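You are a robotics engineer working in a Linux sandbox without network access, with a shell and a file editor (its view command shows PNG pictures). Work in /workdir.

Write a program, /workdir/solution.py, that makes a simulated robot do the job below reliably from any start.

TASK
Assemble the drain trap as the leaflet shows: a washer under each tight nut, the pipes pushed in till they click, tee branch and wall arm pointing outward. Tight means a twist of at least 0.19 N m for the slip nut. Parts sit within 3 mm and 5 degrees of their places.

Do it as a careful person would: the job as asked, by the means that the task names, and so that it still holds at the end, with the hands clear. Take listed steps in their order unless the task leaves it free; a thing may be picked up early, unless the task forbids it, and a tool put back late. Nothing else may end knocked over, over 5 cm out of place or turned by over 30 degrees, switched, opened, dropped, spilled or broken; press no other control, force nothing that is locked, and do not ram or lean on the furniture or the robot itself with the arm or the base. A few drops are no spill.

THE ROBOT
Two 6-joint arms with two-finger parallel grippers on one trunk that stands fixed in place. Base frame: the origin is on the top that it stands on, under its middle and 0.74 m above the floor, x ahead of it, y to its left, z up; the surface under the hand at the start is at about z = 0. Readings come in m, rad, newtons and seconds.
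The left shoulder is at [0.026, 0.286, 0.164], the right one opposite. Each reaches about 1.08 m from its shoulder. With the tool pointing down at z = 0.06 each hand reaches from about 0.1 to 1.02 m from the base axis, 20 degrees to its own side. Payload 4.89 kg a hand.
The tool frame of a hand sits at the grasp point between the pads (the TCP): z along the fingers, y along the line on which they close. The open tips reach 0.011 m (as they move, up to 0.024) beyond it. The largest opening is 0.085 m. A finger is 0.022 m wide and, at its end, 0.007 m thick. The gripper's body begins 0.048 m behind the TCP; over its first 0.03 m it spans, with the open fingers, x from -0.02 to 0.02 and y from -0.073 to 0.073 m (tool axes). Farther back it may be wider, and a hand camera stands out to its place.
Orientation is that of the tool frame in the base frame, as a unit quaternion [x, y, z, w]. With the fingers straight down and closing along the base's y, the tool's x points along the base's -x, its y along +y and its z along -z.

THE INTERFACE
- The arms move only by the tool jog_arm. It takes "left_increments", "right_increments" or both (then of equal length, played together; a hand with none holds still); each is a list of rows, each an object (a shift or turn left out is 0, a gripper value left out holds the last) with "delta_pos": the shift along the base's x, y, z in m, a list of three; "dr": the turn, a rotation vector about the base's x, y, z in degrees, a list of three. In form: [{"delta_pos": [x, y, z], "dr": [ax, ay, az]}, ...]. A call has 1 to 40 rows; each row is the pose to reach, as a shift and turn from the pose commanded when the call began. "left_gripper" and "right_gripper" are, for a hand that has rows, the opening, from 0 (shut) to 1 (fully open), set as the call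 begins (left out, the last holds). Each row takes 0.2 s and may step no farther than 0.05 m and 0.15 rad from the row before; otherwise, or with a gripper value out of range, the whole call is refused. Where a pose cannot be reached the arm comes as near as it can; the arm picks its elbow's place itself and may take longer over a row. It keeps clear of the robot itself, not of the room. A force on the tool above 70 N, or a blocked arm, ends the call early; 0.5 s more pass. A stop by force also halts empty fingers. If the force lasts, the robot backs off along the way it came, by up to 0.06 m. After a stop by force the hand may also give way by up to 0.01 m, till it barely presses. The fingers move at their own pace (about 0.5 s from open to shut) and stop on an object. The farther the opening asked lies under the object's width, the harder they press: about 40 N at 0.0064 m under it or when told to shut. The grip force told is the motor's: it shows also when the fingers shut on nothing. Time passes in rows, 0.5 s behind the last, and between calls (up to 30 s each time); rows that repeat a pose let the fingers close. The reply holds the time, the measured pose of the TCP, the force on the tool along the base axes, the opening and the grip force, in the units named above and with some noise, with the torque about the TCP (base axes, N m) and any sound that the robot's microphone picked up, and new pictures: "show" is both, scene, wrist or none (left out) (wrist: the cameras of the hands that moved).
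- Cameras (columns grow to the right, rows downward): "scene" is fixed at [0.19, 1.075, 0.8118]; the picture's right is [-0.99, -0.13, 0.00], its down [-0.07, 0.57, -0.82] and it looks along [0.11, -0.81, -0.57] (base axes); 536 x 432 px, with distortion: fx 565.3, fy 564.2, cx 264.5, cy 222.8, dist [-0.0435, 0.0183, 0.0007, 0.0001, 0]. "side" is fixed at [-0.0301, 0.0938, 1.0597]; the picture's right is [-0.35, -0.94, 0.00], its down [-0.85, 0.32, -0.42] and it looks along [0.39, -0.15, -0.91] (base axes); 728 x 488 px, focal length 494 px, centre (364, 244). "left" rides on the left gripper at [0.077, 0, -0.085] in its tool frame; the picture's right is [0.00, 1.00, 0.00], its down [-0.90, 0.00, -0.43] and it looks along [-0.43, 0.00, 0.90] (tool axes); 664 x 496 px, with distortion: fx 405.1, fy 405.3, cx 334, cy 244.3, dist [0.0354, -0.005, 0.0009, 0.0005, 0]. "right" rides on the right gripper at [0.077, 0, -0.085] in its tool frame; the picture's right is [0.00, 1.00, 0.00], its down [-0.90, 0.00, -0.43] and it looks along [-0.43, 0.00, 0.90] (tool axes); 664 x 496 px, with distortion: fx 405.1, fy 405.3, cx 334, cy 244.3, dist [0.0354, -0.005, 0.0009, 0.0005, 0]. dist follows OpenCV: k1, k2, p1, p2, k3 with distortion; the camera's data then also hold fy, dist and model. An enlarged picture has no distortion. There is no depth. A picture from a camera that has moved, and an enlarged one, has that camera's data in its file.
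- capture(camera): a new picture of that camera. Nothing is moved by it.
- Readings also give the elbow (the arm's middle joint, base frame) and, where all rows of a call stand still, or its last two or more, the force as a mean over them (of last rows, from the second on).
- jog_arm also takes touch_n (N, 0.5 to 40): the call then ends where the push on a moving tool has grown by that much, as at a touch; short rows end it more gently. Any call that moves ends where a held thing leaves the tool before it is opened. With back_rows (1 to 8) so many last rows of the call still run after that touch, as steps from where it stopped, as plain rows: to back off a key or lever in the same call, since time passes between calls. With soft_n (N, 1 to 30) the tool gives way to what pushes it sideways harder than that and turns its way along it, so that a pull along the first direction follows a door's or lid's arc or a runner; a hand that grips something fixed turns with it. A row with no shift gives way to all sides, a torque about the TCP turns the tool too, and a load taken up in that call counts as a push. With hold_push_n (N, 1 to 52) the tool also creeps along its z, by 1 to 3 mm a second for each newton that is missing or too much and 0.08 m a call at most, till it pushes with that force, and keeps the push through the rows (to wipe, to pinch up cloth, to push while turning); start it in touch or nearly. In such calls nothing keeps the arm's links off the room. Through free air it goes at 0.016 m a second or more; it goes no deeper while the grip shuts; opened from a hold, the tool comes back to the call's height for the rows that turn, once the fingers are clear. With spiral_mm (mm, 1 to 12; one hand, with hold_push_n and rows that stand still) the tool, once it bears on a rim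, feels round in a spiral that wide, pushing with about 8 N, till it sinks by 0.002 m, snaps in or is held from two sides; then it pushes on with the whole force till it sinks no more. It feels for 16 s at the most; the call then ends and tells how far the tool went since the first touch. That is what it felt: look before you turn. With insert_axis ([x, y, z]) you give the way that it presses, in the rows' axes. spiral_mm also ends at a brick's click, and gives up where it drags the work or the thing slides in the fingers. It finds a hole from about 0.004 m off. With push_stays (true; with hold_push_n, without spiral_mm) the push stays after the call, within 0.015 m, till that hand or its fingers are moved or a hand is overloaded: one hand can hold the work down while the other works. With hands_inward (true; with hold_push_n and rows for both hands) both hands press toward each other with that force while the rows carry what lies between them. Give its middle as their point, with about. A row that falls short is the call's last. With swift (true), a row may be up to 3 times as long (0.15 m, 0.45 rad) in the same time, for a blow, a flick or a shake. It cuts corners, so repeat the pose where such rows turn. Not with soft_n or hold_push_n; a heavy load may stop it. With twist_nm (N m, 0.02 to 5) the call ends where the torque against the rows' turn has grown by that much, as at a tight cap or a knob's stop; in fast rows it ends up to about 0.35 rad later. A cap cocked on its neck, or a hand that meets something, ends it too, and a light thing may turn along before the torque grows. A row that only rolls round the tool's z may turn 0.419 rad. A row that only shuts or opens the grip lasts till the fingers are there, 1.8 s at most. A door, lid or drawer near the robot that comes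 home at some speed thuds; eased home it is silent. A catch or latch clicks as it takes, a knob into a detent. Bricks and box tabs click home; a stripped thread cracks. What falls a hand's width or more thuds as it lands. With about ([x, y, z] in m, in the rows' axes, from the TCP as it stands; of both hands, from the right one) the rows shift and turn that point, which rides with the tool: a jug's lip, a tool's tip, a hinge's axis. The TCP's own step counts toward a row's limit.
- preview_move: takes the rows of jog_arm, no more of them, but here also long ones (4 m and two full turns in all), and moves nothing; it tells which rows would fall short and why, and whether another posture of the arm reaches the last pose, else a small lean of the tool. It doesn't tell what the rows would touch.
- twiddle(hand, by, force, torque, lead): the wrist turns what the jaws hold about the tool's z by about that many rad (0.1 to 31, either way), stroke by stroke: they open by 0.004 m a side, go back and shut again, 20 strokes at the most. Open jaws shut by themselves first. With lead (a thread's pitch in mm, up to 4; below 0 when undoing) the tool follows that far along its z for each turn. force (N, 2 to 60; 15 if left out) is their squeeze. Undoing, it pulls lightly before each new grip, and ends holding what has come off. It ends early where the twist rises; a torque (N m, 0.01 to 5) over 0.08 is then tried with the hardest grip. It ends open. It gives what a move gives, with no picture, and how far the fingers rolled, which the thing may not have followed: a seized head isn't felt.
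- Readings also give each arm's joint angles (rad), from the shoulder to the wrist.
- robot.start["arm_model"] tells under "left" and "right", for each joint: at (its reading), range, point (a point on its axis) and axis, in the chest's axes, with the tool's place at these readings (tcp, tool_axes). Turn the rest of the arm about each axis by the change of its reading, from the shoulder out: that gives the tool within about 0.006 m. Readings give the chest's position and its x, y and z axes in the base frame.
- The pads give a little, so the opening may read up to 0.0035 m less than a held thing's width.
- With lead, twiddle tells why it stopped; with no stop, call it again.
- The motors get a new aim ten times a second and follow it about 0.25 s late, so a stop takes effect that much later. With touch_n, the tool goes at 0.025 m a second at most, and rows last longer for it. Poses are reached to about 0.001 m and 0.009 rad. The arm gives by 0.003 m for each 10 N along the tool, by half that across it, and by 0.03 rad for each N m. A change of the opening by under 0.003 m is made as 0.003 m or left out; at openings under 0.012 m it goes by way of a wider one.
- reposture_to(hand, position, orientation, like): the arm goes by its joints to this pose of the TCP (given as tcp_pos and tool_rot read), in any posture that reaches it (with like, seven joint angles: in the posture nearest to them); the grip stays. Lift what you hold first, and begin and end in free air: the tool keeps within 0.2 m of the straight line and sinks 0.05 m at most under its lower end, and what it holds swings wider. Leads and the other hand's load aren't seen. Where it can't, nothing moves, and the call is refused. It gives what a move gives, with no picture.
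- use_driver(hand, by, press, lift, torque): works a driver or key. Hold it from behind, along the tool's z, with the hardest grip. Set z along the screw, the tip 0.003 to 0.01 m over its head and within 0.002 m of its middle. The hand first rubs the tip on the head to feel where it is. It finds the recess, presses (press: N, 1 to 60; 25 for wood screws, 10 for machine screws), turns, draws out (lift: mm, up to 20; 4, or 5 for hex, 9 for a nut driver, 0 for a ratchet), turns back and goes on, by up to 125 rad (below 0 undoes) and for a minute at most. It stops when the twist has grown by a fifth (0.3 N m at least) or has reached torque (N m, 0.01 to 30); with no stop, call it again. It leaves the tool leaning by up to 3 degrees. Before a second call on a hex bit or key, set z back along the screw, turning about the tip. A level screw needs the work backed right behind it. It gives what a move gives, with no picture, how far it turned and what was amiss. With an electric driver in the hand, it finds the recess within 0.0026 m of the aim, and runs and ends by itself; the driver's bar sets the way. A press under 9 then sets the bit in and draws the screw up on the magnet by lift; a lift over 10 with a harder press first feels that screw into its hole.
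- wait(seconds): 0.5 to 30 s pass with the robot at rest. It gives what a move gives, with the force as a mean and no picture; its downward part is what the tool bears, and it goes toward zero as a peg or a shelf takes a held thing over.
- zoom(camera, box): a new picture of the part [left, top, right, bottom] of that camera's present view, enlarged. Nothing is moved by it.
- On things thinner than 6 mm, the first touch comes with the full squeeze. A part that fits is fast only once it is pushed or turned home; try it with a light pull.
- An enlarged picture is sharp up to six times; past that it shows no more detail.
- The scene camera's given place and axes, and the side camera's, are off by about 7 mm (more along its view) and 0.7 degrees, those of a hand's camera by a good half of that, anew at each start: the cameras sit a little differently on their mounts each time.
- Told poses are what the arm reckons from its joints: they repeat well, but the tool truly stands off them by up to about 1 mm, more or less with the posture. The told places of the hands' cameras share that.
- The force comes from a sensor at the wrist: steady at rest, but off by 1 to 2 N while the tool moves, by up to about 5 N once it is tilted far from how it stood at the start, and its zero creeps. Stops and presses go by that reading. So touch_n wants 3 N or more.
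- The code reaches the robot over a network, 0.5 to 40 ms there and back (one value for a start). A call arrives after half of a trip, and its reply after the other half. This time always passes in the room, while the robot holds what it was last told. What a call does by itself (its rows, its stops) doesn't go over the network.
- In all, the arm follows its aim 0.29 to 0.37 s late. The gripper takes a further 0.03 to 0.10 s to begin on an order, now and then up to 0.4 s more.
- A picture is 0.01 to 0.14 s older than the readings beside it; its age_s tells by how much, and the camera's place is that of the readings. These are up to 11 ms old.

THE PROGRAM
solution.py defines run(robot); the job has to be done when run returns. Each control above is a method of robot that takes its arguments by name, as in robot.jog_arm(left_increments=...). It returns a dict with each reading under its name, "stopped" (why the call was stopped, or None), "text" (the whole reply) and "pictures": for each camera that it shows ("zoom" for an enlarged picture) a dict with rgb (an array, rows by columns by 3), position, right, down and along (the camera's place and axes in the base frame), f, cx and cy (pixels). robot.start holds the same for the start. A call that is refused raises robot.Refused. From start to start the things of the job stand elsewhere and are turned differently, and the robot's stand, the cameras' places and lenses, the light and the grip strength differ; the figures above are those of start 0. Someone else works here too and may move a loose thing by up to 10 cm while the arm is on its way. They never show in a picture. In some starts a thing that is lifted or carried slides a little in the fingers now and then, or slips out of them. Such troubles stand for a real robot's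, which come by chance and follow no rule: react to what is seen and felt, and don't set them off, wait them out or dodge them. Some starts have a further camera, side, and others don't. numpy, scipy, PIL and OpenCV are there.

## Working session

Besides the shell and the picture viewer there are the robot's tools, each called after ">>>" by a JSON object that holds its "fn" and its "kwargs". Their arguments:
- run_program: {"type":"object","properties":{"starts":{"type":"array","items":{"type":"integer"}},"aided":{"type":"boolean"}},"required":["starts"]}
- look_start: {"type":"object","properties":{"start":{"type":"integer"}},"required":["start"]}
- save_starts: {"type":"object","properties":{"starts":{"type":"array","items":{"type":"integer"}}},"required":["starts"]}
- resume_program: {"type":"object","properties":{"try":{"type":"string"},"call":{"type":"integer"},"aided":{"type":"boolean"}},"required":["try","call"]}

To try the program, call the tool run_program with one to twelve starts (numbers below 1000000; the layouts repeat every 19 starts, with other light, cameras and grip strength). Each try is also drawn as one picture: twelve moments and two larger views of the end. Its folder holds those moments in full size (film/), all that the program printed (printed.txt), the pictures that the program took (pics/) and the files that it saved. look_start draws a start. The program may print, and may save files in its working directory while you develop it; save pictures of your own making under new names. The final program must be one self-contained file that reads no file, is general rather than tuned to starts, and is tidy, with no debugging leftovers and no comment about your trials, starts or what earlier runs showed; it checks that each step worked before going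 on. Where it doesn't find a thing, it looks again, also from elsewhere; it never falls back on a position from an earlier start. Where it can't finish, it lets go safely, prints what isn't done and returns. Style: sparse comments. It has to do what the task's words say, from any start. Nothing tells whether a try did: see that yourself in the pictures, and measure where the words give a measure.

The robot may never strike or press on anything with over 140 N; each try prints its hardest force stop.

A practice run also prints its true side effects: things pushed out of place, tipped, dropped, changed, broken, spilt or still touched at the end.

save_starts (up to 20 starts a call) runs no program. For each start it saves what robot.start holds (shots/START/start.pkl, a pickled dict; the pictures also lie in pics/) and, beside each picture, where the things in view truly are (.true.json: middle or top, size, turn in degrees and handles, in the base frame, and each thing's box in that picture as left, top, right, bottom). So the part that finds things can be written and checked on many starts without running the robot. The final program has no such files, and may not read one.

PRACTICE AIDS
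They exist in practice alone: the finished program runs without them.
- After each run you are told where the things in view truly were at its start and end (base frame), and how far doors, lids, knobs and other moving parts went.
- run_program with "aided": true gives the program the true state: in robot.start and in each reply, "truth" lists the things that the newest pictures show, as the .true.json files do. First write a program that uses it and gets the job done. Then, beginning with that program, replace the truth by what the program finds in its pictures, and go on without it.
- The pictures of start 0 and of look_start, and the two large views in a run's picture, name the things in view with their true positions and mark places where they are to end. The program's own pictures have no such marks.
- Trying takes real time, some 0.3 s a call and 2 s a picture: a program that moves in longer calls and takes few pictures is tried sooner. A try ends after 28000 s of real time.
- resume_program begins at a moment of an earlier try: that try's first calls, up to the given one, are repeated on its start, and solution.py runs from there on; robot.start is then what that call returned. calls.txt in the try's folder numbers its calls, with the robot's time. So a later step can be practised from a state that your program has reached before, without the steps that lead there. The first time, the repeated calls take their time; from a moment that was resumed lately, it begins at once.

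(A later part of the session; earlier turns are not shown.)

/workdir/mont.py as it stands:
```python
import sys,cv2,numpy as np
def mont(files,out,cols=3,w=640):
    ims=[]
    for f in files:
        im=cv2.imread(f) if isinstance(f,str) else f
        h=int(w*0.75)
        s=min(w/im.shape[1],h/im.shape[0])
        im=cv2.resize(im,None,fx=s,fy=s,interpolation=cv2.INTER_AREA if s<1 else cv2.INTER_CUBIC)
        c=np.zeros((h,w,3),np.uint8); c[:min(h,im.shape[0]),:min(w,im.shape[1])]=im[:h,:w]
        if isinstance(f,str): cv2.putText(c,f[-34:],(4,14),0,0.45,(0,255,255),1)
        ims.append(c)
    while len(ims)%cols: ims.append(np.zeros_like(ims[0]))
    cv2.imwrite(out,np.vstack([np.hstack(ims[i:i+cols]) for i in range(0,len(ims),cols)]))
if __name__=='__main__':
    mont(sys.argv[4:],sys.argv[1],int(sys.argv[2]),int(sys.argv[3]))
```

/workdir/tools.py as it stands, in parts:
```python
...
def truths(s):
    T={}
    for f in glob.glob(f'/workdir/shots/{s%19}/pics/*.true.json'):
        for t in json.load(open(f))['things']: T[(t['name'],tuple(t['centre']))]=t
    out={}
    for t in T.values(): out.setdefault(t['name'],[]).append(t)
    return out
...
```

```bash
cd /workdir && cat src/e_find.py jbase.py tools.py last.sh; cat t1.py t5.py
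```

```text
class Plan:
    """A picture redrawn as seen from above, true to scale at height z."""

    def __init__(self, pic, z, cell=1.0 * MM):
        self.z, self.cell = z, cell
        xs, ys = np.arange(*BENCH_X, cell), np.arange(*BENCH_Y, cell)
        uv = pic.project(np.stack([*np.meshgrid(xs, ys, indexing='ij'), np.full((len(xs), len(ys)), z)], -1))
        self.seen = pic.inside(uv)
        image = channels(pic)
        if cell * pic.scale(pic.p + (pic.p[2] - z) * pic.R[:, 2]) > 1.5:
            image = cv2.GaussianBlur(image, (0, 0), 0.5 * cell * pic.f[0] / (pic.p[2] - z))
        self.image = sample(image, uv)

    def peaks(self, score, floor, count, apart):
        score, found = np.where(self.seen, score, -1.0), []
        while len(found) < count and score.max() > floor:
            i, j = np.unravel_index(score.argmax(), score.shape)
            found.append((float(score[i, j]), vec(BENCH_X[0] + i * self.cell, BENCH_Y[0] + j * self.cell, self.z), (i, j)))
            k = int(apart / self.cell)
            score[max(i - k, 0):i + k + 1, max(j - k, 0):j + k + 1] = -1.0
        return found

    def offsets(self, reach):
        k = int(reach / self.cell)
        return np.mgrid[-k:k + 1, -k:k + 1] * self.cell

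    def mean_over(self, image, weights):
        return cv2.filter2D(image.astype(np.float32), -1, weights.astype(np.float32), borderType=cv2.BORDER_CONSTANT)

    def rings(self, radii):
        """How well edges run round each place at these radii."""
        gx, gy = (cv2.Sobel(self.image, cv2.CV_32F, *d) / 8 for d in ((0, 1), (1, 0)))
        size = np.sum(gx * gx + gy * gy, -1) + 0.02 ** 2
        cos2, sin2 = np.sum(gx * gx - gy * gy, -1) / size, np.sum(2 * gx * gy, -1) / size
        x, y = self.offsets(max(radii) + 3 * MM)
        band = sum(np.exp(-0.5 * ((np.hypot(x, y) - r) / (0.8 * MM)) ** 2) for r in radii)
        band, angle = band / band.sum(), 2 * np.arctan2(y, x)
        return self.mean_over(cos2 * self.seen, band * np.cos(angle)) + self.mean_over(sin2 * self.seen, band * np.sin(angle))

    def oblongs(self, image, length, width, margin, least=False):
        """For each place, the best contrast of an oblong there with its two flanks, and that oblong's heading."""
        x, y = self.offsets(np.hypot(length, width) / 2 + 1.5 * margin)
        scores, yaws = [], np.arange(0, 180, 5.0)
        for yaw in yaws:
            c, s = heading(yaw)[:2]
            u, v = np.abs(x * c + y * s) - length / 2, y * c - x * s
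            if least:
                bands = [(u < 0) & (np.abs(sign * v - width / 2 - d * margin / 2) < margin / 2) for sign in (1, -1) for d in (-1, 1)]
                a, b, c, d = (self.mean_over(image, band / band.sum()) for band in bands)
                scores.append(np.minimum(a - b, c - d))
            else:
                edge = np.maximum(u, np.abs(v) - width / 2)
                inner, outer = (edge < 0) & (edge > -margin), (edge > 0) & (edge < margin)
                scores.append(self.mean_over(image, inner / inner.sum() - outer / outer.sum()))
        return np.max(scores, 0), yaws[np.argmax(scores, 0)]


def tint(pic):
    """The colour of grey things in this picture."""
    image = channels(pic)[::4, ::4].reshape(-1, 3)
    return np.median(image[image[:, 0] > np.median(image[:, 0])], 0)


def guess_board(pics):
    guesses = []
    for pic in pics:
        plan = Plan(pic, TRAP_TOP - 0.1, 3 * MM)
        wood = np.clip((plan.image - tint(pic)) @ WARMER / 0.3, 0, 1) * plan.seen
        score, yaw = plan.oblongs(wood, 0.19, 0.15, 0.015)
        guesses += [(s, Thing(BOARD, p + 0.1 * UP, rz(yaw[at])), pic) for s, p, at in plan.peaks(score, 0.3, 1, 0.1)]
    return max(guesses, key=lambda g: g[0])[1:] if guesses else (None, None)


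def guess_parts(pic, kind):
    z = TRAY_FLOOR + kind.length
    if kind is WALL_ARM:
        plan = Plan(pic, z, 2 * MM)
        score, yaw = plan.oblongs(plan.image @ vec(1, 1, 0), 0.12, 0.038, 0.01, least=True)
        return [(p - 0.06 * heading(a), a) for _, p, at in plan.peaks(score, 0.1, 2, 0.04) for a in (yaw[at], yaw[at] + 180)]
    plan = Plan(pic, z)
    if kind is WASHER:
        r = np.hypot(*plan.offsets(0.032))
        ring, beside = np.abs(r - 0.021) < 0.0025, np.abs(np.abs(r - 0.021) - 0.008) < 0.002
        found = plan.peaks(plan.mean_over(plan.image[..., 1], ring / ring.sum() - beside / beside.sum()), 0.12, 5, 0.03)
    else:
        radii = {NUT: (0.02, 0.0278), TEE: (0.0195, 0.025), TAILPIECE: (0.017, 0.0225)}[kind]
        found = plan.peaks(plan.rings(radii), 0.33, 6, 0.02)
    return [(p, 0.0) for _, p, _ in found]


def best_heading(pics, thing):
    def score(yaw):
        return sum(Sight(pic, Thing(thing.shape, thing.p, rz(yaw))).scores(np.zeros((1, 3)), 1.5 * MM)[0] for pic in pics)
    return max(np.arange(0, 360, 6.0), key=score)


def showing(pics, p, count=2):
    """The pictures that show the place best."""
    ring = p + 0.025 * np.array([heading(a) for a in range(0, 360, 45)])

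    def merit(pic):
        clear = pic.inside(pic.project(ring)) & ~pic.fingers.hides(pic.p, ring)
        return clear.mean() + unit(pic.p - p)[2] if clear.mean() > 0.6 else 0
    return sorted((pic for pic in pics if merit(pic)), key=merit, reverse=True)[:count]


def find_parts(pics, kind):
    """The parts of this kind that stand in the pictures, the surest first."""
    tried, found = [], []
    for p, yaw in (guess for pic in pics for guess in guess_parts(pic, kind)):
        views = showing(pics, p)
        if not views or any(flat(p - q) < 0.004 and abs(wrap(yaw - a)) < 8 for q, a in tried):
            continue
        tried.append((p, yaw))
        part = Thing(kind.shape, p, rz(yaw))
        if kind is WALL_ARM:
            part = locate(views, part, span=(30, 6, 0), turn=(0, 0, 4), axes=part.R)
        part = locate(views, part, span=(5, 5, 3), turn=(0, 0, 4 * (kind is WALL_ARM)))
        if kind is TEE:
            part = locate(views, Thing(kind.shape, part.p, rz(best_heading(views, part))), span=(2, 2, 2), turn=(0, 0, 6))
        found.append(part)
    kept = []
    for part in sorted(found, key=lambda part: -part.share):
        if all(flat(part.p - other.p) > 0.03 for other in kept):
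            kept.append(part)
    return kept
import pickle
np.set_printoptions(suppress=True, linewidth=200, precision=2)
def patch(robot):
    st = robot.start
    if 'arm_model' not in st: st['arm_model'] = MODEL0
    st.setdefault('pictures', {})
    for n in ('left','right'):
        if n not in st['pictures']: st['pictures'][n] = robot.capture(camera=n)['pictures'][n]
MODEL0 = {'left': {'at': [0.24836, 0.0829, 0.0, 1.55125, 1.63433, 1.56923, 0.24731], 'range': [[-2.96706, 2.96706], [-1.65806, 1.95477], [0.0, 0.0], [0.03491, 2.86234], [-1.15192, 4.76475], [-2.96706, 2.96706], [-3.05433, 3.05433]], 'point': [[0.06, 0.42, 0.0], [0.0261, 0.2862, 0.0], [0.0261, 0.2862, 0.0], [0.0924, 0.4046, 0.4236], [0.4716, 0.3084, 0.3988], [0.4404, 0.1853, 0.3988], [0.5373, 0.1606, 0.2988]], 'axis': [[0.0, 0.0, -1.0], [0.2458, 0.9693, 0.0], [0.0, 0.0, 0.0], [0.2458, 0.9693, 0.0], [-0.2458, -0.9693, 0.0], [0.9693, -0.2458, 0.0002], [0.0002, 0.0015, 1.0]], 'slides': [False, False, False, False, False, False, False], 'tcp': [0.5373, 0.1604, 0.1567], 'tool_axes': [[-1.0, 0.001, 0.0001], [0.001, 1.0, -0.0015], [-0.0002, -0.0015, -1.0]]}, 'right': {'at': [-0.19181, 0.0548, 0.0, 1.52105, 1.57673, 1.57237, -0.19251], 'range': [[-2.96706, 2.96706], [-1.65806, 1.95477], [0.0, 0.0], [0.03491, 2.86234], [-1.15192, 4.76475], [-2.96706, 2.96706], [-3.05433, 3.05433]], 'point': [[0.06, -0.42, 0.0], [0.0863, -0.2845, 0.0], [0.0863, -0.2845, 0.0], [0.0842, -0.4176, 0.4244], [0.469, -0.4923, 0.4224], [0.4932, -0.3676, 0.4224], [0.5914, -0.3869, 0.3225]], 'axis': [[0.0, 0.0, 1.0], [0.1907, 0.9817, 0.0], [0.0, 0.0, 0.0], [0.1907, 0.9817, 0.0], [-0.1907, -0.9817, 0.0], [-0.9817, 0.1907, -0.0009], [0.0006, -0.0017, -1.0]], 'slides': [False, False, False, False, False, False, False], 'tcp': [0.5915, -0.3871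, 0.1805], 'tool_axes': [[-1.0, -0.0007, -0.0006], [-0.0007, 1.0, -0.0017], [0.0006, -0.0017, -1.0]]}}
class J:
    def __init__(s, robot):
        patch(robot)
        s.robot = robot; s.L = Arm(s,'left'); s.R = Arm(s,'right')
def truth(robot, name):
    return [t for t in robot.start['truth'] if t['name']==name]
def prepare(j):
    for a in (j.L, j.R):
        up = a.pose.at(max(0.33,a.pose.p[2]))
        way = [up, Pose([0.38, a.side*0.3, 0.34])]
        if a.pose.p[1]*a.side>0.5: way.insert(1,Pose([0.42,a.side*0.55,0.34]))
        a.move(*way)
    a=j.R
    a.move(Pose([0.36,-0.12,0.36]), Pose([0.27,-0.08,0.55]), Pose([0.25,-0.05,0.78],0,[30,-30]))
def settle(a, pose, **kw):
    a.move(pose, rest=2, **kw)
    for i in range(3):
        if np.linalg.norm(a.pose.p-pose.p)<0.00025 and a.pose.turn_to(pose)<0.004: break
        a.jog([pose]*2)
def ringfit(a, c, edges, rad, free=(3,3,1), tilt=0.001, pic=None, reaches=(2,1.2,0.7,0.4,0.4)):
    pic = pic or a.zoom(c, rad)
    f = Fit(lambda x: [(pic, circle(x[:3], [x[3],x[4],1], *e)) for e in edges], [*c,0,0], [*(np.array(free)*MM),tilt,tilt], np.array(reaches)*MM)
    print('  fit', f.x[:3]*1e3, np.degrees(f.x[3:]), 'share %.2f rms %.3f'%(f.share,f.rms*1e3), np.array(f.parts[:-1]))
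    return f.x[:3]
WASH=[(0.022,0,-1,'red'),(0.0197,0,1,'R')]
SOCK=[(0.02475,0,-1),(0.0228,0,1),(0.0194,-0.003,1)]
NUT=[(0.027,0,-1),(0.0203,0,1)]
CAL=np.array( [0.003873, -0.000372, 0.003992, -0.00058, -0.005867, -0.008987, 0.221581, -0.012258, 0.11874, -30.959274, 0.046055, 0.024754, 0.022852, 0.019463, -0.00293] )

def tru(a, *names):
    r = a.robot.capture(camera=a.name)
    print('   TRUTH', [(t['name'],t['centre'],t['yaw']) for t in r.get('truth',[]) if any(n in t['name'] for n in names) and t['centre'][2]>0.1])

def tr(a, *names):
    return [(t['name'][-4:],t['centre'],t['yaw']) for t in a.reply.get('truth',[]) if any(n in t['name'] for n in names) and (t['centre'][2]>0.1 or 'trap' in t['name'])]
def roll(a, deg, n=3, **kw):
    ax = a.pose.R[:,2]
    return a.read(a.robot.jog_arm(**{a.name+'_increments':[{'dr':[float(v) for v in ax*deg]}]*n}, **kw))

def raw(a, d, n=2, **kw):
    return a.read(a.robot.jog_arm(**{a.name+'_increments':[{'delta_pos':[v*MM for v in d]}]*n}, **kw))
import json,sys,glob,os,pickle
import numpy as np, cv2
exec(open('/workdir/src/a_core.py').read())
def load(f, mount=np.zeros(6), width=0.085):
    d=json.load(open(f.replace('.png','.json'))); d['rgb']=cv2.imread(f.replace('.json','.png'))[:,:,::-1].copy()
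    p=Picture(d, mount, None); R=p.told_R@CAM_AXES.T
    p.fingers=Fingers(Pose.of(p.told_p-R@CAM_AT,R,0),width)
    return p
def ray(p,uv):
    n=(np.array(uv,float)-p.c)/p.f
    if p.dist is not None:
        n=cv2.undistortPoints(np.array([[uv]],float),np.array([[p.f[0],0,p.c[0]],[0,p.f[1],p.c[1]],[0,0,1]]),p.dist)[0,0]
    return unit(p.R@np.array([*n,1]))
def tri(*obs):
    A=np.zeros((3,3));b=np.zeros(3)
    for p,uv in obs:
        d=ray(p,uv);M=np.eye(3)-np.outer(d,d);A+=M;b+=M@p.p
    return np.linalg.solve(A,b)
def onplane(p,uv,ax,val):
    d=ray(p,uv); return p.p+d*(val-p.p[ax])/d[ax]
for f in ('c_fit','d_shapes','e_find'): exec(open(f'/workdir/src/{f}.py').read())
def unwrap(pic,c,axis,r0,r1,h=0,n=720,res=0.05):
    F=frame_of(axis); a=np.linspace(0,2*np.pi,n,endpoint=False); r=np.arange(r0,r1,res*MM)
    out=np.cos(a)[:,None]*F[:,0]+np.sin(a)[:,None]*F[:,1]
    return sample(pic.rgb,pic.project(c+h*F[:,2]+r[:,None,None]*out[None]))
def truths(s):
    T={}
    for f in glob.glob(f'/workdir/shots/{s%19}/pics/*.true.json'):
        for t in json.load(open(f))['things']: T[(t['name'],tuple(t['centre']))]=t
    out={}
    for t in T.values(): out.setdefault(t['name'],[]).append(t)
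    return out
def draw(fit, k=None, zoom=1):
    out=[]; i=0
    for s in fit.sights:
        im=np.clip((s.pic.rgb/255.)**0.7*255,0,255).astype(np.uint8)[:,:,::-1].copy()
        g=fit.good[i:i+len(s.uv)]; i+=len(s.uv)
        prev=[o for o in out if o[0] is s.pic]
        if prev: im=prev[0][1]
        else: out.append((s.pic,im))
        for uv,ok in zip(s.uv,g): cv2.circle(im,tuple(int(v*16) for v in uv),22,(0,255,0) if ok else (255,0,255),-1,cv2.LINE_AA,4)
    return [o[1] for o in out]
def parts(fit):
    b=np.concatenate([s.thing.shape.block[s.use] for s in fit.sights])
    return ' '.join('%d:%d/%d'%(k,fit.good[b==k].sum(),(b==k).sum()) for k in np.unique(b))
from mont import mont
np.set_printoptions(suppress=True,linewidth=200,precision=2)
# last.sh cols width [from count]
P=${RUN:-$(ls -d runs/* | tail -1)}/pics;  F=($(ls $P/*.png | grep -v 000_)); python3 mont.py m1.png $1 $2 ${F[@]:${3:-0}:${4:-20}}; echo $P ${#F[@]}
from tools import *
np.set_printoptions(suppress=True,linewidth=200,precision=2)
rows=[]
for s in (0,1,4,9,12):
    t=truths(s)['clamped trap bend'][0]; T=vec(*t['centre'][:2],0.118); u=heading(t['yaw'])
    pics=[load(f) for f in sorted(glob.glob(f'runs/008_start{s}/pics/*zoom.png'))]
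    def curves(c,g): return [circle(c,UP,g[0],0,-1),circle(c,UP,g[1],0,1),circle(c,UP,g[2],g[3],1)]
    g0=np.array([24.4,22.6,19.6,-4])*MM
    # coarse: per picture shift search
    obs=[]
    for p in pics:
        best=None
        gx=cv2.Sobel(channel(p,'light'),cv2.CV_32F,1,0)/8; gy=cv2.Sobel(channel(p,'light'),cv2.CV_32F,0,1)/8
        cs=[cv for k in (-1,1) for cv in curves(T+k*0.045*u,g0)]
        uv=np.concatenate([p.project(c.points) for c in cs]); nn=np.concatenate([p.project(c.points+1e-4*c.rising) for c in cs])-uv; nn/=np.linalg.norm(nn,axis=1,keepdims=True)
        G=cv2.GaussianBlur(np.dstack([gx,gy]),(0,0),1.5)
        sh=np.stack(np.meshgrid(np.arange(-50,51,2),np.arange(-50,51,2)),-1).reshape(-1,2)
        sc=np.clip((sample(G,uv[None]+sh[:,None])*nn).sum(-1),-0.02,0.02).sum(1)
        obs.append(sh[sc.argmax()])
    from scipy.optimize import least_squares
    def res(x):
        r=[]
        for p,o in zip(pics,obs):
            p.correct(np.zeros(6)); tgt=p.project(T)+o; p.correct(x[:6]); r+=list(p.project(T+[*x[6:8],0])-tgt)
        return np.r_[r,x[:3]/0.004,x[3:6]/0.007]
    x=least_squares(res,np.zeros(8)).x
    def model(x):
        out=[]
        for p in pics:
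            p.correct(x[:6])
            for k in (-1,1): out+=[(p,c) for c in curves(x[6:9]+k*x[10]*heading(x[9]),x[11:15])]
        return out
    x0=np.r_[x[:6],T+[*x[6:8],0],t['yaw'],0.045,g0]
    f=Fit(model,x0,[.004]*3+[.007]*3+[.01,.01,.01,3,.002]+[.001]*4,np.array([1.5,1,0.7,0.5,0.4,0.4])*MM)
    x=f.x; print(s,'mount',x[:3]*1e3,np.degrees(x[3:6]),'dT',(x[6:9]-T)*1e3,'yaw %.2f'%x[9],'geo',x[10:]*1e3,'share %.2f rms %.3f'%(f.share,f.rms*1e3)); print(np.array(f.parts).reshape(-1,6).T)
    np.save(f'cal{s}.npy',x)
    if s in (0,9):
        model(x)
        for p in (pics[0],pics[1]): rows.append(np.hstack([unwrap(p,x[6:9]+k*x[10]*heading(x[9]),UP,0.016,0.028) for k in (-1,1)]))
cv2.imwrite('m1.png',np.vstack(rows)[:,:,::-1])
from tools import *
import time
NAMES={WASHER:'slip washer',NUT:'slip nut',TEE:'baffle tee',WALL_ARM:'wall arm',TAILPIECE:'tailpiece'}
def true_p(kind,t):
    c=np.array(t['centre']); h=heading(t['yaw'])
    return c+{TEE:0.0135,WALL_ARM:-0.058}.get(kind,0)*h
if __name__=='__main__':
  for s in (0,1,4,9,12):
    m=np.load(f'cal{s}.npy')[:6]; T=truths(s)
    pics=[load(f,m) for f in sorted(glob.glob(f'runs/008_start{s}/pics/*left.png'))[1:4]]
    t0=time.time(); b,pic=guess_board(pics); f=locate([pic],b,span=(8,8,0),turn=(0,0,4)); t=T['clamped trap bend'][0]
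    print(s,'board',(b.p-t['centre'])[:2]*1e3,wrap(2*(b.yaw-t['yaw']))/2,(f.p-t['centre'])[:2]*1e3,'%.1f share %.2f'%(wrap(2*(f.yaw-t['yaw']))/2,f.share),'%.1fs'%(time.time()-t0))
    for k,n in NAMES.items():
        t0=time.time(); F=find_parts(pics,k); o=''
        for f in F:
            t=min(T[n],key=lambda t:flat(true_p(k,t)-f.p)); d=(f.p-true_p(k,t))*1e3
            o+=' | %.2f '%f.share+('OK %.1f z%.1f'%(flat(d),(f.p[2]-k.length-0.004)*1e3)+(' y%.0f'%wrap(f.yaw-t['yaw']-180*(k is TEE)) if k in (TEE,WALL_ARM) else '') if flat(d)<8 else str((f.p[:2]*1e3).round()))
        print('  ',n,'%.1fs'%(time.time()-t0),o)
```

View /workdir/start0/pics/000_scene.png

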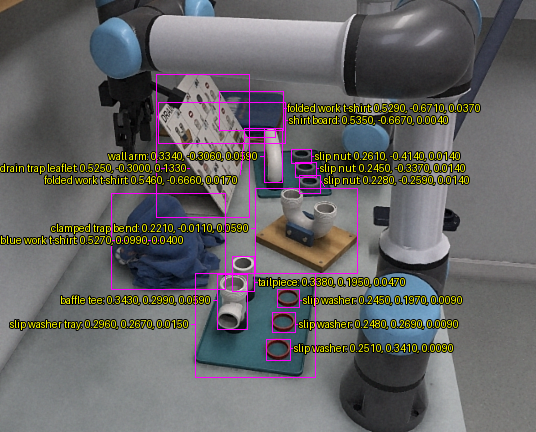

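```bash
cd /workdir && cat kin.py; cat e10.py e13.py e15.py; cat runs/017_start0/printed.txt | cut -c1-220 | tail -30; ls runs
```

```text
class Chain:
    def __init__(s, start, h):
        m = start['arm_model'][h]
        s.at = np.array(m['at']); s.range = np.array(m['range'])
        o = np.array(start['chest position'])
        s.pt = np.array(m['point']) + o; s.ax = np.array(m['axis'])
        s.tcp = np.array(m['tcp']) + o; s.R0 = np.array(m['tool_axes']).T
    def fk(s, q):
        R = np.eye(3); t = np.zeros(3); pts = []; axs = []
        for i in range(7):
            pts.append(R @ s.pt[i] + t); axs.append(R @ s.ax[i])
            if i == 2: continue
            Ri = Rot.from_rotvec(s.ax[i] / np.linalg.norm(s.ax[i]) * (q[i] - s.at[i])).as_matrix()
            t = t + R @ (s.pt[i] - Ri @ s.pt[i]); R = R @ Ri
        return R @ s.tcp + t, R @ s.R0, np.array(pts), np.array(axs)
def run(robot):
    j = J(robot); a = j.L; a.mount = CAL[:6]
    A = CAL[6:9]-0.046*heading(CAL[9])
    N = vec(0.228,-0.259,0.024)
    a.move(a.pose.at(0.2), Pose([0.228,-0.259,0.2],-90), opening=0.075)
    settle(a, Pose([*N[:2],0.09],-90)); a.rep('above')
    N = ringfit(a, N, NUT, 0.04, free=(3,3,0.01))
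    settle(a, Pose([N[0]-0.0006,N[1],0.030],-90)); a.rep('grasp')
    a.jog([a.pose]*4, 0.048); a.rep('closed')
    a.zoom(N,0.04)
    a.move(a.pose.at(0.19), Pose([*A[:2],0.19],-60))
    settle(a, Pose([*A[:2],0.125+0.026+0.008],-60)); a.rep('hover')
    pic = a.zoom(a.pose.world([0,0,0.016]),0.045)
    c = ringfit(a, a.pose.world([0,0.0006,0.006]), NUT, 0.035, tilt=0.1, pic=pic); print(a.pose.local(c)*1e3)
    d = A-c; d[2]=0
    settle(a, Pose(a.pose.p+d, -60).at(0.125+0.026+0.002)); a.rep('hover')
    a.move(a.pose.moved([0,0,-0.025]), step=0.001, touch_n=3); a.rep('touch')
    a.zoom(a.pose.world([0,0,0.016]),0.045)
    print([ (t['name'],t['centre']) for t in a.reply.get('truth',[])])
def run(robot):
    j = J(robot); a = j.L; a.mount = CAL[:6]
    A = vec(0.181,0.0125,0.127)
    a.move(a.pose.at(0.2), opening=0.085)
    settle(a, looking_at(A,-60,0.2,20)); A = ringfit(a, A, NUT, 0.04, free=(3,3,0.01))
    T = vec(0.3425,0.2855,0.114)
    a.move(a.pose.at(0.28), Pose([0.34,0.28,0.28],0))
    settle(a, looking_at(T,0,0.2,20)); T = ringfit(a, T, SOCK, 0.06, free=(3,3,0.3))
    for yaw in (-92, 88):
        a.move(Pose([*T[:2],0.2],yaw), opening=0.07)
        settle(a, Pose([*T[:2],0.105],yaw)); a.rep('grasp')
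        a.jog([a.pose]*4, 0.04); a.rep('closed')
        a.zoom(a.pose.world([0,0,0.04]),0.07)
        if yaw<0:
            a.move(a.pose.at(0.125), step=0.005, rest=2); a.zoom(a.pose.world([0,0,0.04]),0.07)
            a.move(a.pose.at(0.104), step=0.002, touch_n=3);a.rep('back'); a.jog([a.pose]*3,0.07); a.move(a.pose.at(0.2))
    a.move(a.pose.at(0.15), step=0.01); a.move(a.pose.at(0.27)); a.rep('lifted')
    a.zoom(a.pose.world([0,0,0.04]),0.07)
    a.move(Pose([*A[:2],0.27],-211))
    settle(a, Pose([*A[:2],0.127+0.101+0.01],-211)); a.rep('hover')
    a.picture(); a.zoom(a.pose.world([0,0,0.04]),0.07); a.zoom(a.pose.world([0,0,0.1]),0.035)
    print(tr(a,'tee','nut','trap'))
def run(robot):
    j = J(robot); a = j.L; a.mount = CAL[:6]
    a.move(a.pose.at(0.28), opening=0.085)
    T = vec(0.343,0.284,0.07); P = vec(0.339,0.194,0.06); W = vec(0.334,-0.306,0.08)
    def look(c,yaw,d,pitch,r):
        p = looking_at(c,yaw,d,pitch)
        if not a.can(p.at(max(p.p[2],0.28)),p): print('cannot',c,yaw,pitch); return
        a.move(a.pose.at(max(a.pose.p[2],0.28)), p.at(max(p.p[2],0.28))); settle(a,p); a.jog([a.pose]*2); a.zoom(c,r); a.rep()
    for yaw,pitch,d in ((0,25,.26),(0,-10,.26),(0,-25,0.28),(-90,0,.26),(90,-15,.28),(45,-10,.27)):
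        look(T,yaw,d,pitch,0.06)
        a.zoom(P,0.05)
    for yaw,pitch,d in ((0,25,.28),(0,-5,.3),(-80,25,.28),(-80,-10,.3),(-40,-10,.3),(-120,0,.3)):
        look(W,yaw,d,pitch,0.08)
    V = vec(0.334,-0.306,0)-0.058*heading(-78)
    a.move(a.pose.at(0.25),Pose([V[0],V[1],0.2],-78),opening=0.06)
    settle(a,Pose([V[0],V[1],0.15],-78)); a.picture()
    settle(a,Pose([V[0],V[1],0.08],-78)); a.rep('grasp'); a.picture()
    a.jog([a.pose]*4,0); a.rep('closed'); a.picture(); print([t for t in a.reply['truth'] if t['name']=='wall arm'])
    a.move(a.pose.at(0.125),step=0.01); a.move(a.pose.at(0.23),rest=2); a.rep('up'); a.picture(); print([t for t in a.reply['truth'] if t['name']=='wall arm'])
    a.read(robot.wait(seconds=20)); a.rep(); a.picture(); print([t for t in a.reply['truth'] if t['name']=='wall arm'])
    robot.zoom(camera='side',box=[380,130,600,290])
 l t224.6 [375.2 284.1 220.4] yaw -0.1 [ 0. 25.] F [0.5 1.  0.6] T [-0.15  0.04  0.03] w 85.1 g 0.0 {}
 l t232.8 [282.9 284.4 211.3] yaw 0.0 [ 0.  -9.9] F [-0.4 -0.1  0.1] T [-0.02 -0.07  0.01] w 85.1 g 0.1 {}
 l t240.4 [232.7 283.7 204. ] yaw 0.0 [  0. -25.] F [-0.9 -0.1  0. ] T [-0.01 -0.14 -0.01] w 85.1 g 0.1 {}
 l t250.8 [343.6 318.6 220.7] yaw -89.9 [0.2 0.4] F [0.1 0.4 0.1] T [-0.09  0.   -0.01] w 85.1 g 0.1 {}
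 l t263.6 [343.  199.5 221.1] yaw 90.0 [15.   0.1] F [-0.3 -1.2 -0.6] T [ 0.16 -0.06  0.  ] w 85.1 g 0.2 {}
 l t272.3 [296.  237.8 219.8] yaw 44.8 [ 7.4 -6.9] F [-0.2 -1.  -0.1] T [ 0.13 -0.04  0.04] w 85.1 g 0.0 {}
 l t281.9 [ 365.2 -305.8  250.3] yaw -0.5 [-0.1 24.6] F [0.6 0.  0.5] T [ 0.    0.07 -0.02] w 85.1 g 0.0 {}
 l t289.5 [ 266.6 -305.7  261. ] yaw 0.0 [ 0.3 -4.7] F [-0.2 -0.2  0. ] T [ 0.01 -0.04  0.  ] w 85.1 g 0.1 {}
cannot [ 0.33 -0.31  0.08] -80 25
 l t298.8 [ 319.2 -223.2  253.7] yaw -79.9 [-9.8 -1.7] F [0.1 0.8 0.2] T [-0.12  0.02 -0.01] w 85.1 g 0.0 {}
 l t306.8 [ 270.6 -252.8  254.4] yaw -40.3 [-6.5 -7.6] F [-0.1  0.7  0.3] T [-0.11 -0.01 -0.02] w 85.1 g 0.0 {}
 l t316.1 [ 359.1 -261.5  265.4] yaw -119.7 [ 0.  -0.3] F [0.1 0.  0.1] T [-0.02  0.01 -0.01] w 85.1 g 0.0 {}
grasp l t327.9 [ 321.7 -249.1   79.4] yaw -78.0 [ 0.  -0.2] F [-0.4  0.4  0.2] T [-0.06 -0.05  0.  ] w 60.5 g 0.1 {}
closed l t329.6 [ 321.7 -249.1   79.7] yaw -78.0 [ 0.2 -0.1] F [0.2 0.1 0.3] T [-0.01 -0.04  0.  ] w 38.1 g 39.8 {}
[{'name': 'wall arm', 'centre': [0.334, -0.306, 0.059], 'size': [0.154, 0.038, 0.109], 'yaw': -78.0, 'tilt': 0, 'foot_top_z': [0.004, 0.113]}]
up l t333.0 [ 322.1 -249.8  230.1] yaw -78.0 [ 0.2 -0.1] F [-0.4 -0.1 -1.1] T [ 0.02 -0.06 -0.01] w 38.1 g 39.2 {}
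[{'name': 'wall arm', 'centre': [0.335, -0.306, 0.209], 'size': [0.154, 0.038, 0.109], 'yaw': -78.0, 'tilt': 0, 'foot_top_z': [0.154, 0.264]}]
 l t353.6 [ 322.1 -249.8  230. ] yaw -78.0 [ 0.2 -0.1] F [-0.6 -0.1 -1.3] T [ 0.02 -0.08  0.  ] w 38.1 g 39.7 {}
[{'name': 'wall arm', 'centre': [0.335, -0.306, 0.209], 'size': [0.154, 0.038, 0.109], 'yaw': -78.0, 'tilt': 0, 'foot_top_z': [0.154, 0.264]}]
002_start0
003_start0
004_start12
005_start0
006_start0
007_start0
008_start0
008_start1
008_start12
008_start4
008_start9
009_start0
010_start0
011_start0
012_start0
013_start0
014_start0
015_start0
016_start0
017_start0
```

```bash
cd /workdir && cat > t6.py <<'E'
from tools import *
for s in range(19):
    T=truths(s)
    def f(n): return ' '.join('(%d,%d)'%(t['centre'][0]*1e3,t['centre'][1]*1e3) for t in T.get(n,[]))
    def g(n): return ' '.join('(%d,%d|%d)'%(t['centre'][0]*1e3,t['centre'][1]*1e3,t['yaw']) for t in T.get(n,[]))
    print(s,'trap',g('clamped trap bend'),'W',f('slip washer'),'N',f('slip nut'),'tee',g('baffle tee'),'tp',f('tailpiece'),'wa',g('wall arm'))
print(truths(0).keys())
for k,v in truths(0).items(): print(k, v[0])
E
python3 t6.py
```

```text
0 trap (221,-11|-31) W (251,341) (248,269) (245,197) N (228,-259) (245,-337) (261,-414) tee (343,299|-92) tp (338,195) wa (334,-306|-78)
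1 trap (304,-2|84) W (225,329) (222,257) (220,185) N (214,-226) (231,-303) (248,-380) tee (316,288|-92) tp (313,184) wa (320,-271|-77)
2 trap (252,-9|80) W (231,332) (243,261) (255,190) N (242,-247) (244,-325) (247,-404) tee (329,310|-80) tp (346,207) wa (338,-310|-88)
3 trap (264,-29|-13) W (231,330) (231,258) (230,186) N (244,-223) (229,-301) (213,-378) tee (324,291|-90) tp (323,187) wa (323,-307|-101)
4 trap (170,-90|1) W (197,277) (199,205) (201,133) N (201,-289) (206,-368) (212,-447) tee (291,241|-89) tp (294,138) wa (299,-349|-86)
5 trap (309,-4|-91) W (231,331) (226,259) (221,188) N (236,-244) (233,-323) (230,-402) tee (321,286|-94) tp (314,183) wa (327,-315|-92)
6 trap (212,-51|94) W (250,291) (250,219) (251,147) N (234,-249) (232,-328) (230,-407) tee (343,253|-90) tp (344,150) wa (326,-319|-92)
7 trap (186,-21|49) W (242,322) (242,250) (242,178) N (230,-236) (219,-314) (209,-392) tee (335,284|-90) tp (335,180) wa (314,-315|-98)
8 trap (218,-31|-140) W (217,327) (229,255) (241,184) N (259,-239) (253,-317) (247,-396) tee (315,304|-81) tp (332,202) wa (348,-312|-94)
9 trap (273,8|167) W (228,340) (228,268) (228,196) N (241,-251) (252,-329) (263,-408) tee (321,301|-90) tp (321,198) wa (343,-304|-82)
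10 trap (264,-19|175) W (248,329) (248,257) (247,185) N (245,-241) (234,-319) (223,-398) tee (341,289|-91) tp (340,185) wa (329,-320|-98)
11 trap (186,-24|69) W (252,341) (255,269) (257,197) N (259,-233) (248,-311) (237,-390) tee (347,306|-88) tp (350,203) wa (343,-312|-98)
12 trap (172,-64|61) W (181,276) (179,204) (178,132) N (191,-275) (199,-354) (208,-432) tee (273,236|-91) tp (271,132) wa (291,-332|-84)
13 trap (217,-81|-13) W (202,278) (207,206) (211,134) N (196,-271) (202,-350) (208,-428) tee (297,245|-87) tp (303,141) wa (295,-330|-86)
14 trap (194,-8|-99) W (236,328) (236,256) (236,184) N (244,-248) (231,-326) (219,-404) tee (329,289|-90) tp (329,186) wa (326,-329|-99)
15 trap (240,3|159) W (226,331) (234,259) (243,188) N (224,-249) (237,-327) (250,-405) tee (323,303|-83) tp (335,201) wa (328,-299|-81)
16 trap (187,-121|0) W (248,225) (243,153) (239,81) N (248,-298) (256,-376) (264,-455) tee (338,181|-94) tp (332,77) wa (348,-355|-84)
17 trap (227,-7|144) W (259,328) (256,256) (254,184) N (227,-218) (231,-297) (234,-376) tee (350,286|-92) tp (347,182) wa (324,-281|-88)
18 trap (231,-40|-81) W (225,322) (228,250) (231,179) N (232,-210) (233,-289) (233,-368) tee (320,287|-88) tp (323,184) wa (327,-277|-90)
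dict_keys(['clamped trap bend', 'slip washer', 'slip nut', 'baffle tee', 'wall arm', 'tailpiece', 'blue work t-shirt', 'drain trap leaflet', 'slip washer tray', 'folded work t-shirt', 'shirt board'])
clamped trap bend {'name': 'clamped trap bend', 'centre': [0.221, -0.011, 0.059], 'size': [0.19, 0.15, 0.118], 'yaw': -31.0, 'tilt': 0, 'foot_top_z': [0.0, 0.118]}
slip washer {'name': 'slip washer', 'centre': [0.251, 0.341, 0.009], 'size': [0.044, 0.044, 0.009], 'yaw': -92.0, 'tilt': 0, 'foot_top_z': [0.004, 0.013]}
slip nut {'name': 'slip nut', 'centre': [0.228, -0.259, 0.014], 'size': [0.057, 0.057, 0.02], 'yaw': -78.0, 'tilt': 0, 'foot_top_z': [0.004, 0.024]}
baffle tee {'name': 'baffle tee', 'centre': [0.343, 0.299, 0.059], 'size': [0.077, 0.05, 0.11], 'yaw': -92.0, 'tilt': 0, 'foot_top_z': [0.004, 0.114]}
wall arm {'name': 'wall arm', 'centre': [0.334, -0.306, 0.059], 'size': [0.154, 0.038, 0.109], 'yaw': -78.0, 'tilt': 0, 'foot_top_z': [0.004, 0.113]}
tailpiece {'name': 'tailpiece', 'centre': [0.338, 0.195, 0.047], 'size': [0.045, 0.045, 0.085], 'yaw': -92.0, 'tilt': 0, 'foot_top_z': [0.004, 0.089]}
blue work t-shirt {'name': 'blue work t-shirt', 'centre': [0.527, 0.099, 0.04], 'corners': [[0.417, 0.18, 0.014], [0.426, -0.005, 0.002], [0.613, 0.002, 0.012], [0.579, 0.195, 0.001]], 'top_z': 0.138, 'own_corners': [[0.41, 0.109, 0.002], [0.538, 0.117, 0.002], [0.426, -0.005, 0.002], [0.454, 0.169, 0.001]], 'lies_open': 0.13, 'neck': [0.661, 0.075, 0.005], 'box': [117, -10, 383, 256]}
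drain trap leaflet {'name': 'drain trap leaflet', 'centre': [0.525, -0.3, 0.133], 'size': [0.42, 0.193, 0.265], 'yaw': -90.0, 'tilt': 0, 'foot_top_z': [0.0, 0.265], 'box': [-8, 0, 96, 217]}
slip washer tray {'name': 'slip washer tray', 'centre': [0.296, 0.267, 0.015], 'size': [0.25, 0.2, 0.03], 'yaw': -92.0, 'tilt': 0, 'foot_top_z': [0.0, 0.03]}
folded work t-shirt {'name': 'folded work t-shirt', 'centre': [0.529, -0.671, 0.037], 'size': [0.286, 0.372, 0.02], 'yaw': -89.0, 'tilt': 0, 'foot_top_z': [0.028, 0.047]}
shirt board {'name': 'shirt board', 'centre': [0.535, -0.667, 0.004], 'size': [0.31, 0.38, 0.008], 'yaw': -90.0, 'tilt': 0, 'foot_top_z': [0.0, 0.008]}
```

```bash
cd /workdir && cat e11.py e12.py e14.py; cut -c1-260 runs/013_start0/printed.txt | tail -24; cut -c1-260 runs/016_start0/printed.txt | tail -30; head -c 1500 runs/016_start0/calls.txt
```

```text
def run(robot):
    j = J(robot); a = j.L; a.mount = CAL[:6]
    a.rep('start'); tru(a,'nut')
    for i in range(5):
        a.read(robot.twiddle(hand='left', by=3.0, force=15, torque=0.3, lead=2.0)); a.rep('tw'); print(a.reply['text'][:330].replace('\n',' | ')); tru(a,'nut')
    print(a.reply['text'])
def run(robot):
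    j = J(robot); a = j.L; a.mount = CAL[:6]
    a.jog([a.pose]*4, 0.045); a.rep('grip')
    for i in range(40):
        roll(a, 2 if i<12 else 5); r=a.reply
        print(i, 'yaw %.1f'%a.pose.yaw, a.force, a.torque, a.width, tr(a,'nut','trap'), [k for k in r if 'sound' in k or 'heard' in k], r['stopped'])
def run(robot):
    j = J(robot); a = j.L; a.mount = CAL[:6]
    raw(a,[0,0,-7])
    for i in range(60):
        raw(a,[0,0,-1],3); a.rep(str(i))
        if a.force[2]>45: break
    print(tr(a,'tee','nut','trap'))
    a.zoom(a.pose.world([0,0,0.07]),0.06)
    for i in range(12):
        raw(a,[0,0,1.5],3); a.rep(str(i))
        if a.force[2]<-4: break
    print(tr(a,'tee','nut','trap'))
    for i in range(5):
        roll(a,-3); a.rep(str(i)); print(tr(a,'tee'))
clock: 215.8
left_tcp_pos: [0.1807, 0.0127, 0.1363]
left_tool_rot: [0.769, 0.639, 0.011, -0.007]
left_wrist_force: [0.4, 0.2, -0.3]
left_mean force: [0.4, 0.31, -0.25]
left_torque: [-0.05, 0.05, -0.01]
left_grip_width: 0.0688
left_gripper_force: 0.1
left_joint angles: [0.974, -0.054, 0.0, 2.187, 2.115, 1.592, -0.78]
left_elbow: [0.0409, 0.4351, 0.588]
right_tcp_pos: [0.2501, -0.05, 0.7797]
right_tool_rot: [0.0, 0.932, 0.256, 0.255]
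right_wrist_force: [1.1, -0.1, -1.7]
right_mean force: [1.07, -0.02, -1.89]
right_torque: [0.14, -0.08, 0.06]
right_grip_width: 0.0851
right_gripper_force: 0.1
right_joint angles: [0.754, -0.199, 0.0, 0.855, 1.395, 1.548, 0.763]
right_elbow: [-0.0058, -0.4731, 0.5811]
chest position: [0.0, 0.0001, 0.1641]
chest axes: [[1.0, 0.0, 0.0], [0.0, 1.0, 0.0], [0.0, 0.0, 1.0]]
fingers rolled: 2.199
strokes: 3
stopped: the twist at the wrist rose to the torque asked for
49 l t346.2 [181.8  12.2 190.8] yaw -210.5 [-0.3 -0.5] F [-0.7  2.6 22.6] T [-0.01  0.03  0.16] w 49.6 g 34.5 {}
50 l t347.5 [181.9  12.1 189. ] yaw -210.5 [-0.4 -0.6] F [-0.4  2.6 22.6] T [-0.01  0.05  0.17] w 49.6 g 34.1 {}
51 l t348.8 [181.8  11.9 188.4] yaw -210.5 [-0.4 -0.6] F [-0.7  2.9 22.6] T [-0.03  0.05  0.17] w 49.3 g 33.8 {}
52 l t350.1 [182.   12.  187.7] yaw -210.5 [-0.4 -0.6] F [-0.7  2.9 22.5] T [-0.01  0.05  0.17] w 49.3 g 34.3 {}
53 l t351.4 [182.   12.1 186.9] yaw -210.5 [-0.4 -0.6] F [-0.7 -0.6 22.4] T [0.   0.03 0.17] w 49.3 g 33.8 {}
54 l t352.7 [181.9  12.  184.5] yaw -210.5 [-0.4 -0.6] F [-0.2 -0.4 21.6] T [-0.09  0.07  0.16] w 49.3 g 33.1 {}
55 l t354.0 [182.1  12.1 183.3] yaw -210.5 [-0.3 -0.5] F [-0.2 -1.2 21. ] T [-0.05  0.05  0.15] w 49.3 g 33.3 {}
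56 l t355.3 [182.   11.9 182.5] yaw -210.5 [-0.3 -0.5] F [-0.3  1.8 20.8] T [-0.02  0.03  0.17] w 49.3 g 33.1 {}
57 l t356.6 [182.   12.  181.1] yaw -210.5 [-0.3 -0.5] F [ 0.   1.6 20. ] T [-0.01  0.04  0.17] w 49.3 g 33.4 {}
58 l t357.8 [182.   12.1 180. ] yaw -210.5 [-0.3 -0.5] F [ 0.1 -1.5 19.6] T [-0.05  0.04  0.17] w 49.3 g 33.1 {}
59 l t359.1 [181.9  12.2 178.5] yaw -210.5 [-0.1 -0.4] F [-0.1  1.8 19.1] T [-0.09  0.01  0.16] w 49.3 g 32.9 {}
[('bend', [0.22, -0.011, 0.059], -31.0), (' nut', [0.181, 0.013, 0.117], -136.0), (' tee', [0.17, 0.021, 0.149], -36.0)]
0 l t360.4 [181.9  12.2 178.5] yaw -210.5 [-0.3 -0.5] F [ 0.8 -2.5 14.5] T [-0.1   0.    0.17] w 49.3 g 32.7 {}
1 l t361.7 [181.9  12.2 178.5] yaw -210.5 [-0.1 -0.4] F [ 0.9  0.4 12.5] T [-0.15  0.01  0.19] w 49.3 g 32.6 {}
2 l t363.0 [181.9  12.2 178.5] yaw -210.5 [-0.1 -0.4] F [ 1.4 -0.7  7.3] T [-0.19 -0.04  0.19] w 49.3 g 32.4 {}
3 l t364.3 [181.9  12.2 178.5] yaw -210.5 [-0.1 -0.4] F [ 2.  -1.3  5. ] T [-0.2  -0.03  0.19] w 49.3 g 33.2 {}
4 l t365.6 [181.9  12.2 178.5] yaw -210.5 [-0.1 -0.4] F [ 2.7 -2.5 -0.4] T [-0.23 -0.05  0.19] w 49.3 g 32.6 {}
5 l t366.9 [181.9  12.2 178.5] yaw -210.5 [-0.1 -0.4] F [ 3.1 -3.1 -2.9] T [-0.25 -0.05  0.2 ] w 49.3 g 32.4 {}
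6 l t368.1 [181.8  12.3 178.5] yaw -210.5 [-0.1 -0.4] F [ 4.  -4.6 -8.3] T [-0.24 -0.03  0.21] w 49.3 g 32.0 {}
[('bend', [0.22, -0.011, 0.059], -31.0), (' nut', [0.181, 0.013, 0.117], -136.0), (' tee', [0.17, 0.021, 0.149], -36.0)]
0 l t370.1 [181.   12.7 178.8] yaw -207.8 [ 0.1 -0.4] F [ 3.8 -5.  -8.1] T [-0.03  0.03 -0.13] w 48.6 g 38.7 {}
[(' tee', [0.17, 0.021, 0.149], -36.0)]
1 l t371.4 [180.2  13.3 178.8] yaw -205.0 [ 0.2 -0.2] F [-1.7 -1.  -8.9] T [-0.01  0.04 -0.07] w 48.3 g 37.6 {}
[(' tee', [0.17, 0.021, 0.149], -36.0)]
2 l t372.7 [180.3  13.2 179.2] yaw -202.7 [ 0.2 -0.2] F [ 0.1  0.1 -9.1] T [-0.07  0.01 -0.57] w 48.0 g 36.2 {}
[(' tee', [0.17, 0.021, 0.149], -36.0)]
3 l t374.0 [180.5  13.1 179.3] yaw -200.6 [ 0.1 -0.6] F [ 1.   0.5 -6.7] T [-0.08 -0.15 -1.15] w 48.0 g 36.2 {}
[(' tee', [0.17, 0.021, 0.149], -36.0)]
4 l t375.3 [181.3  12.9 179.3] yaw -197.9 [ 0.1 -0.9] F [ 4.4 -3.8 -7.7] T [ 0.12 -0.31 -1.28] w 48.3 g 37.7 {}
[(' tee', [0.17, 0.021, 0.149], -36.0)]
1 2.1 s jog_arm
2 4.2 s jog_arm
3 8.5 s jog_arm
4 12.8 s jog_arm
5 13.9 s jog_arm
6 15.0 s jog_arm
7 16.1 s jog_arm
8 16.1 s zoom
9 18.4 s jog_arm
10 22.6 s jog_arm
11 23.6 s wait
12 25.1 s jog_arm
13 25.9 s jog_arm
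14 28.2 s jog_arm
15 31.6 s jog_arm
16 32.6 s wait
17 34.1 s jog_arm
18 35.0 s jog_arm
19 36.3 s jog_arm
20 37.4 s jog_arm
21 38.5 s jog_arm
22 39.6 s jog_arm
23 40.9 s jog_arm
24 40.9 s zoom
25 42.8 s jog_arm
26 42.8 s zoom
27 44.1 s jog_arm
28 44.1 s zoom
29 45.4 s jog_arm
30 45.4 s zoom
31 46.7 s jog_arm
32 47.8 s jog_arm
33 48.9 s jog_arm
34 49.9 s jog_arm
35 49.9 s zoom
36 52.5 s jog_arm
37 53.8 s jog_arm
38 54.9 s jog_arm
39 55.9 s jog_arm
40 57.0 s jog_arm
41 57.0 s capture
42 57.1 s capture
43 58.2 s jog_arm
44 59.2 s jog_arm
45 60.3 s jog_arm
46 61.4 s jog_arm
47 62.5 s jog_arm
48 63.6 s jog_arm
49 64.7 s jog_arm
50 65.8 s jog_arm
51 66.9 s jog_arm
52 68.0 s jog_arm
53 69.0 s jog_arm
54 70.1 s jog_arm
55 71.2 s jog_arm
56 71.2 s zoom
57 72.6 s jog_arm
58 73.7 s jog_arm
59 74.8 s jog_arm
60 75.8 s jog_arm
61 75.8 s zoom
62 78.2 s jog_arm
63 78.3 s zoom
64 79.8 s jog_arm
65 80.6 s jog_arm
66 80.6 s capture
67 80.7 s capture
68 83.0 s jog_arm
69 84.7 s jog_arm
70 85.7 s jog_arm
71 87.0 s jog_arm
72 88.1 s jog_arm
73 88.1 s zoom
74 89.7 s jog_arm
75 90.7 s jog_arm
76 91.8 s jog_arm
77 92.9 s jog_arm
78 94.8 s jog_arm
79 94.8 s zoom
80 97.7 s jog_arm
81 99.0 s jog_arm
82 100.1 s jog_arm
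83 101.2 s jog_arm
84 102.3 s jog_arm
85 102.3 s zoom
86 103.6 s jog_arm
8
```

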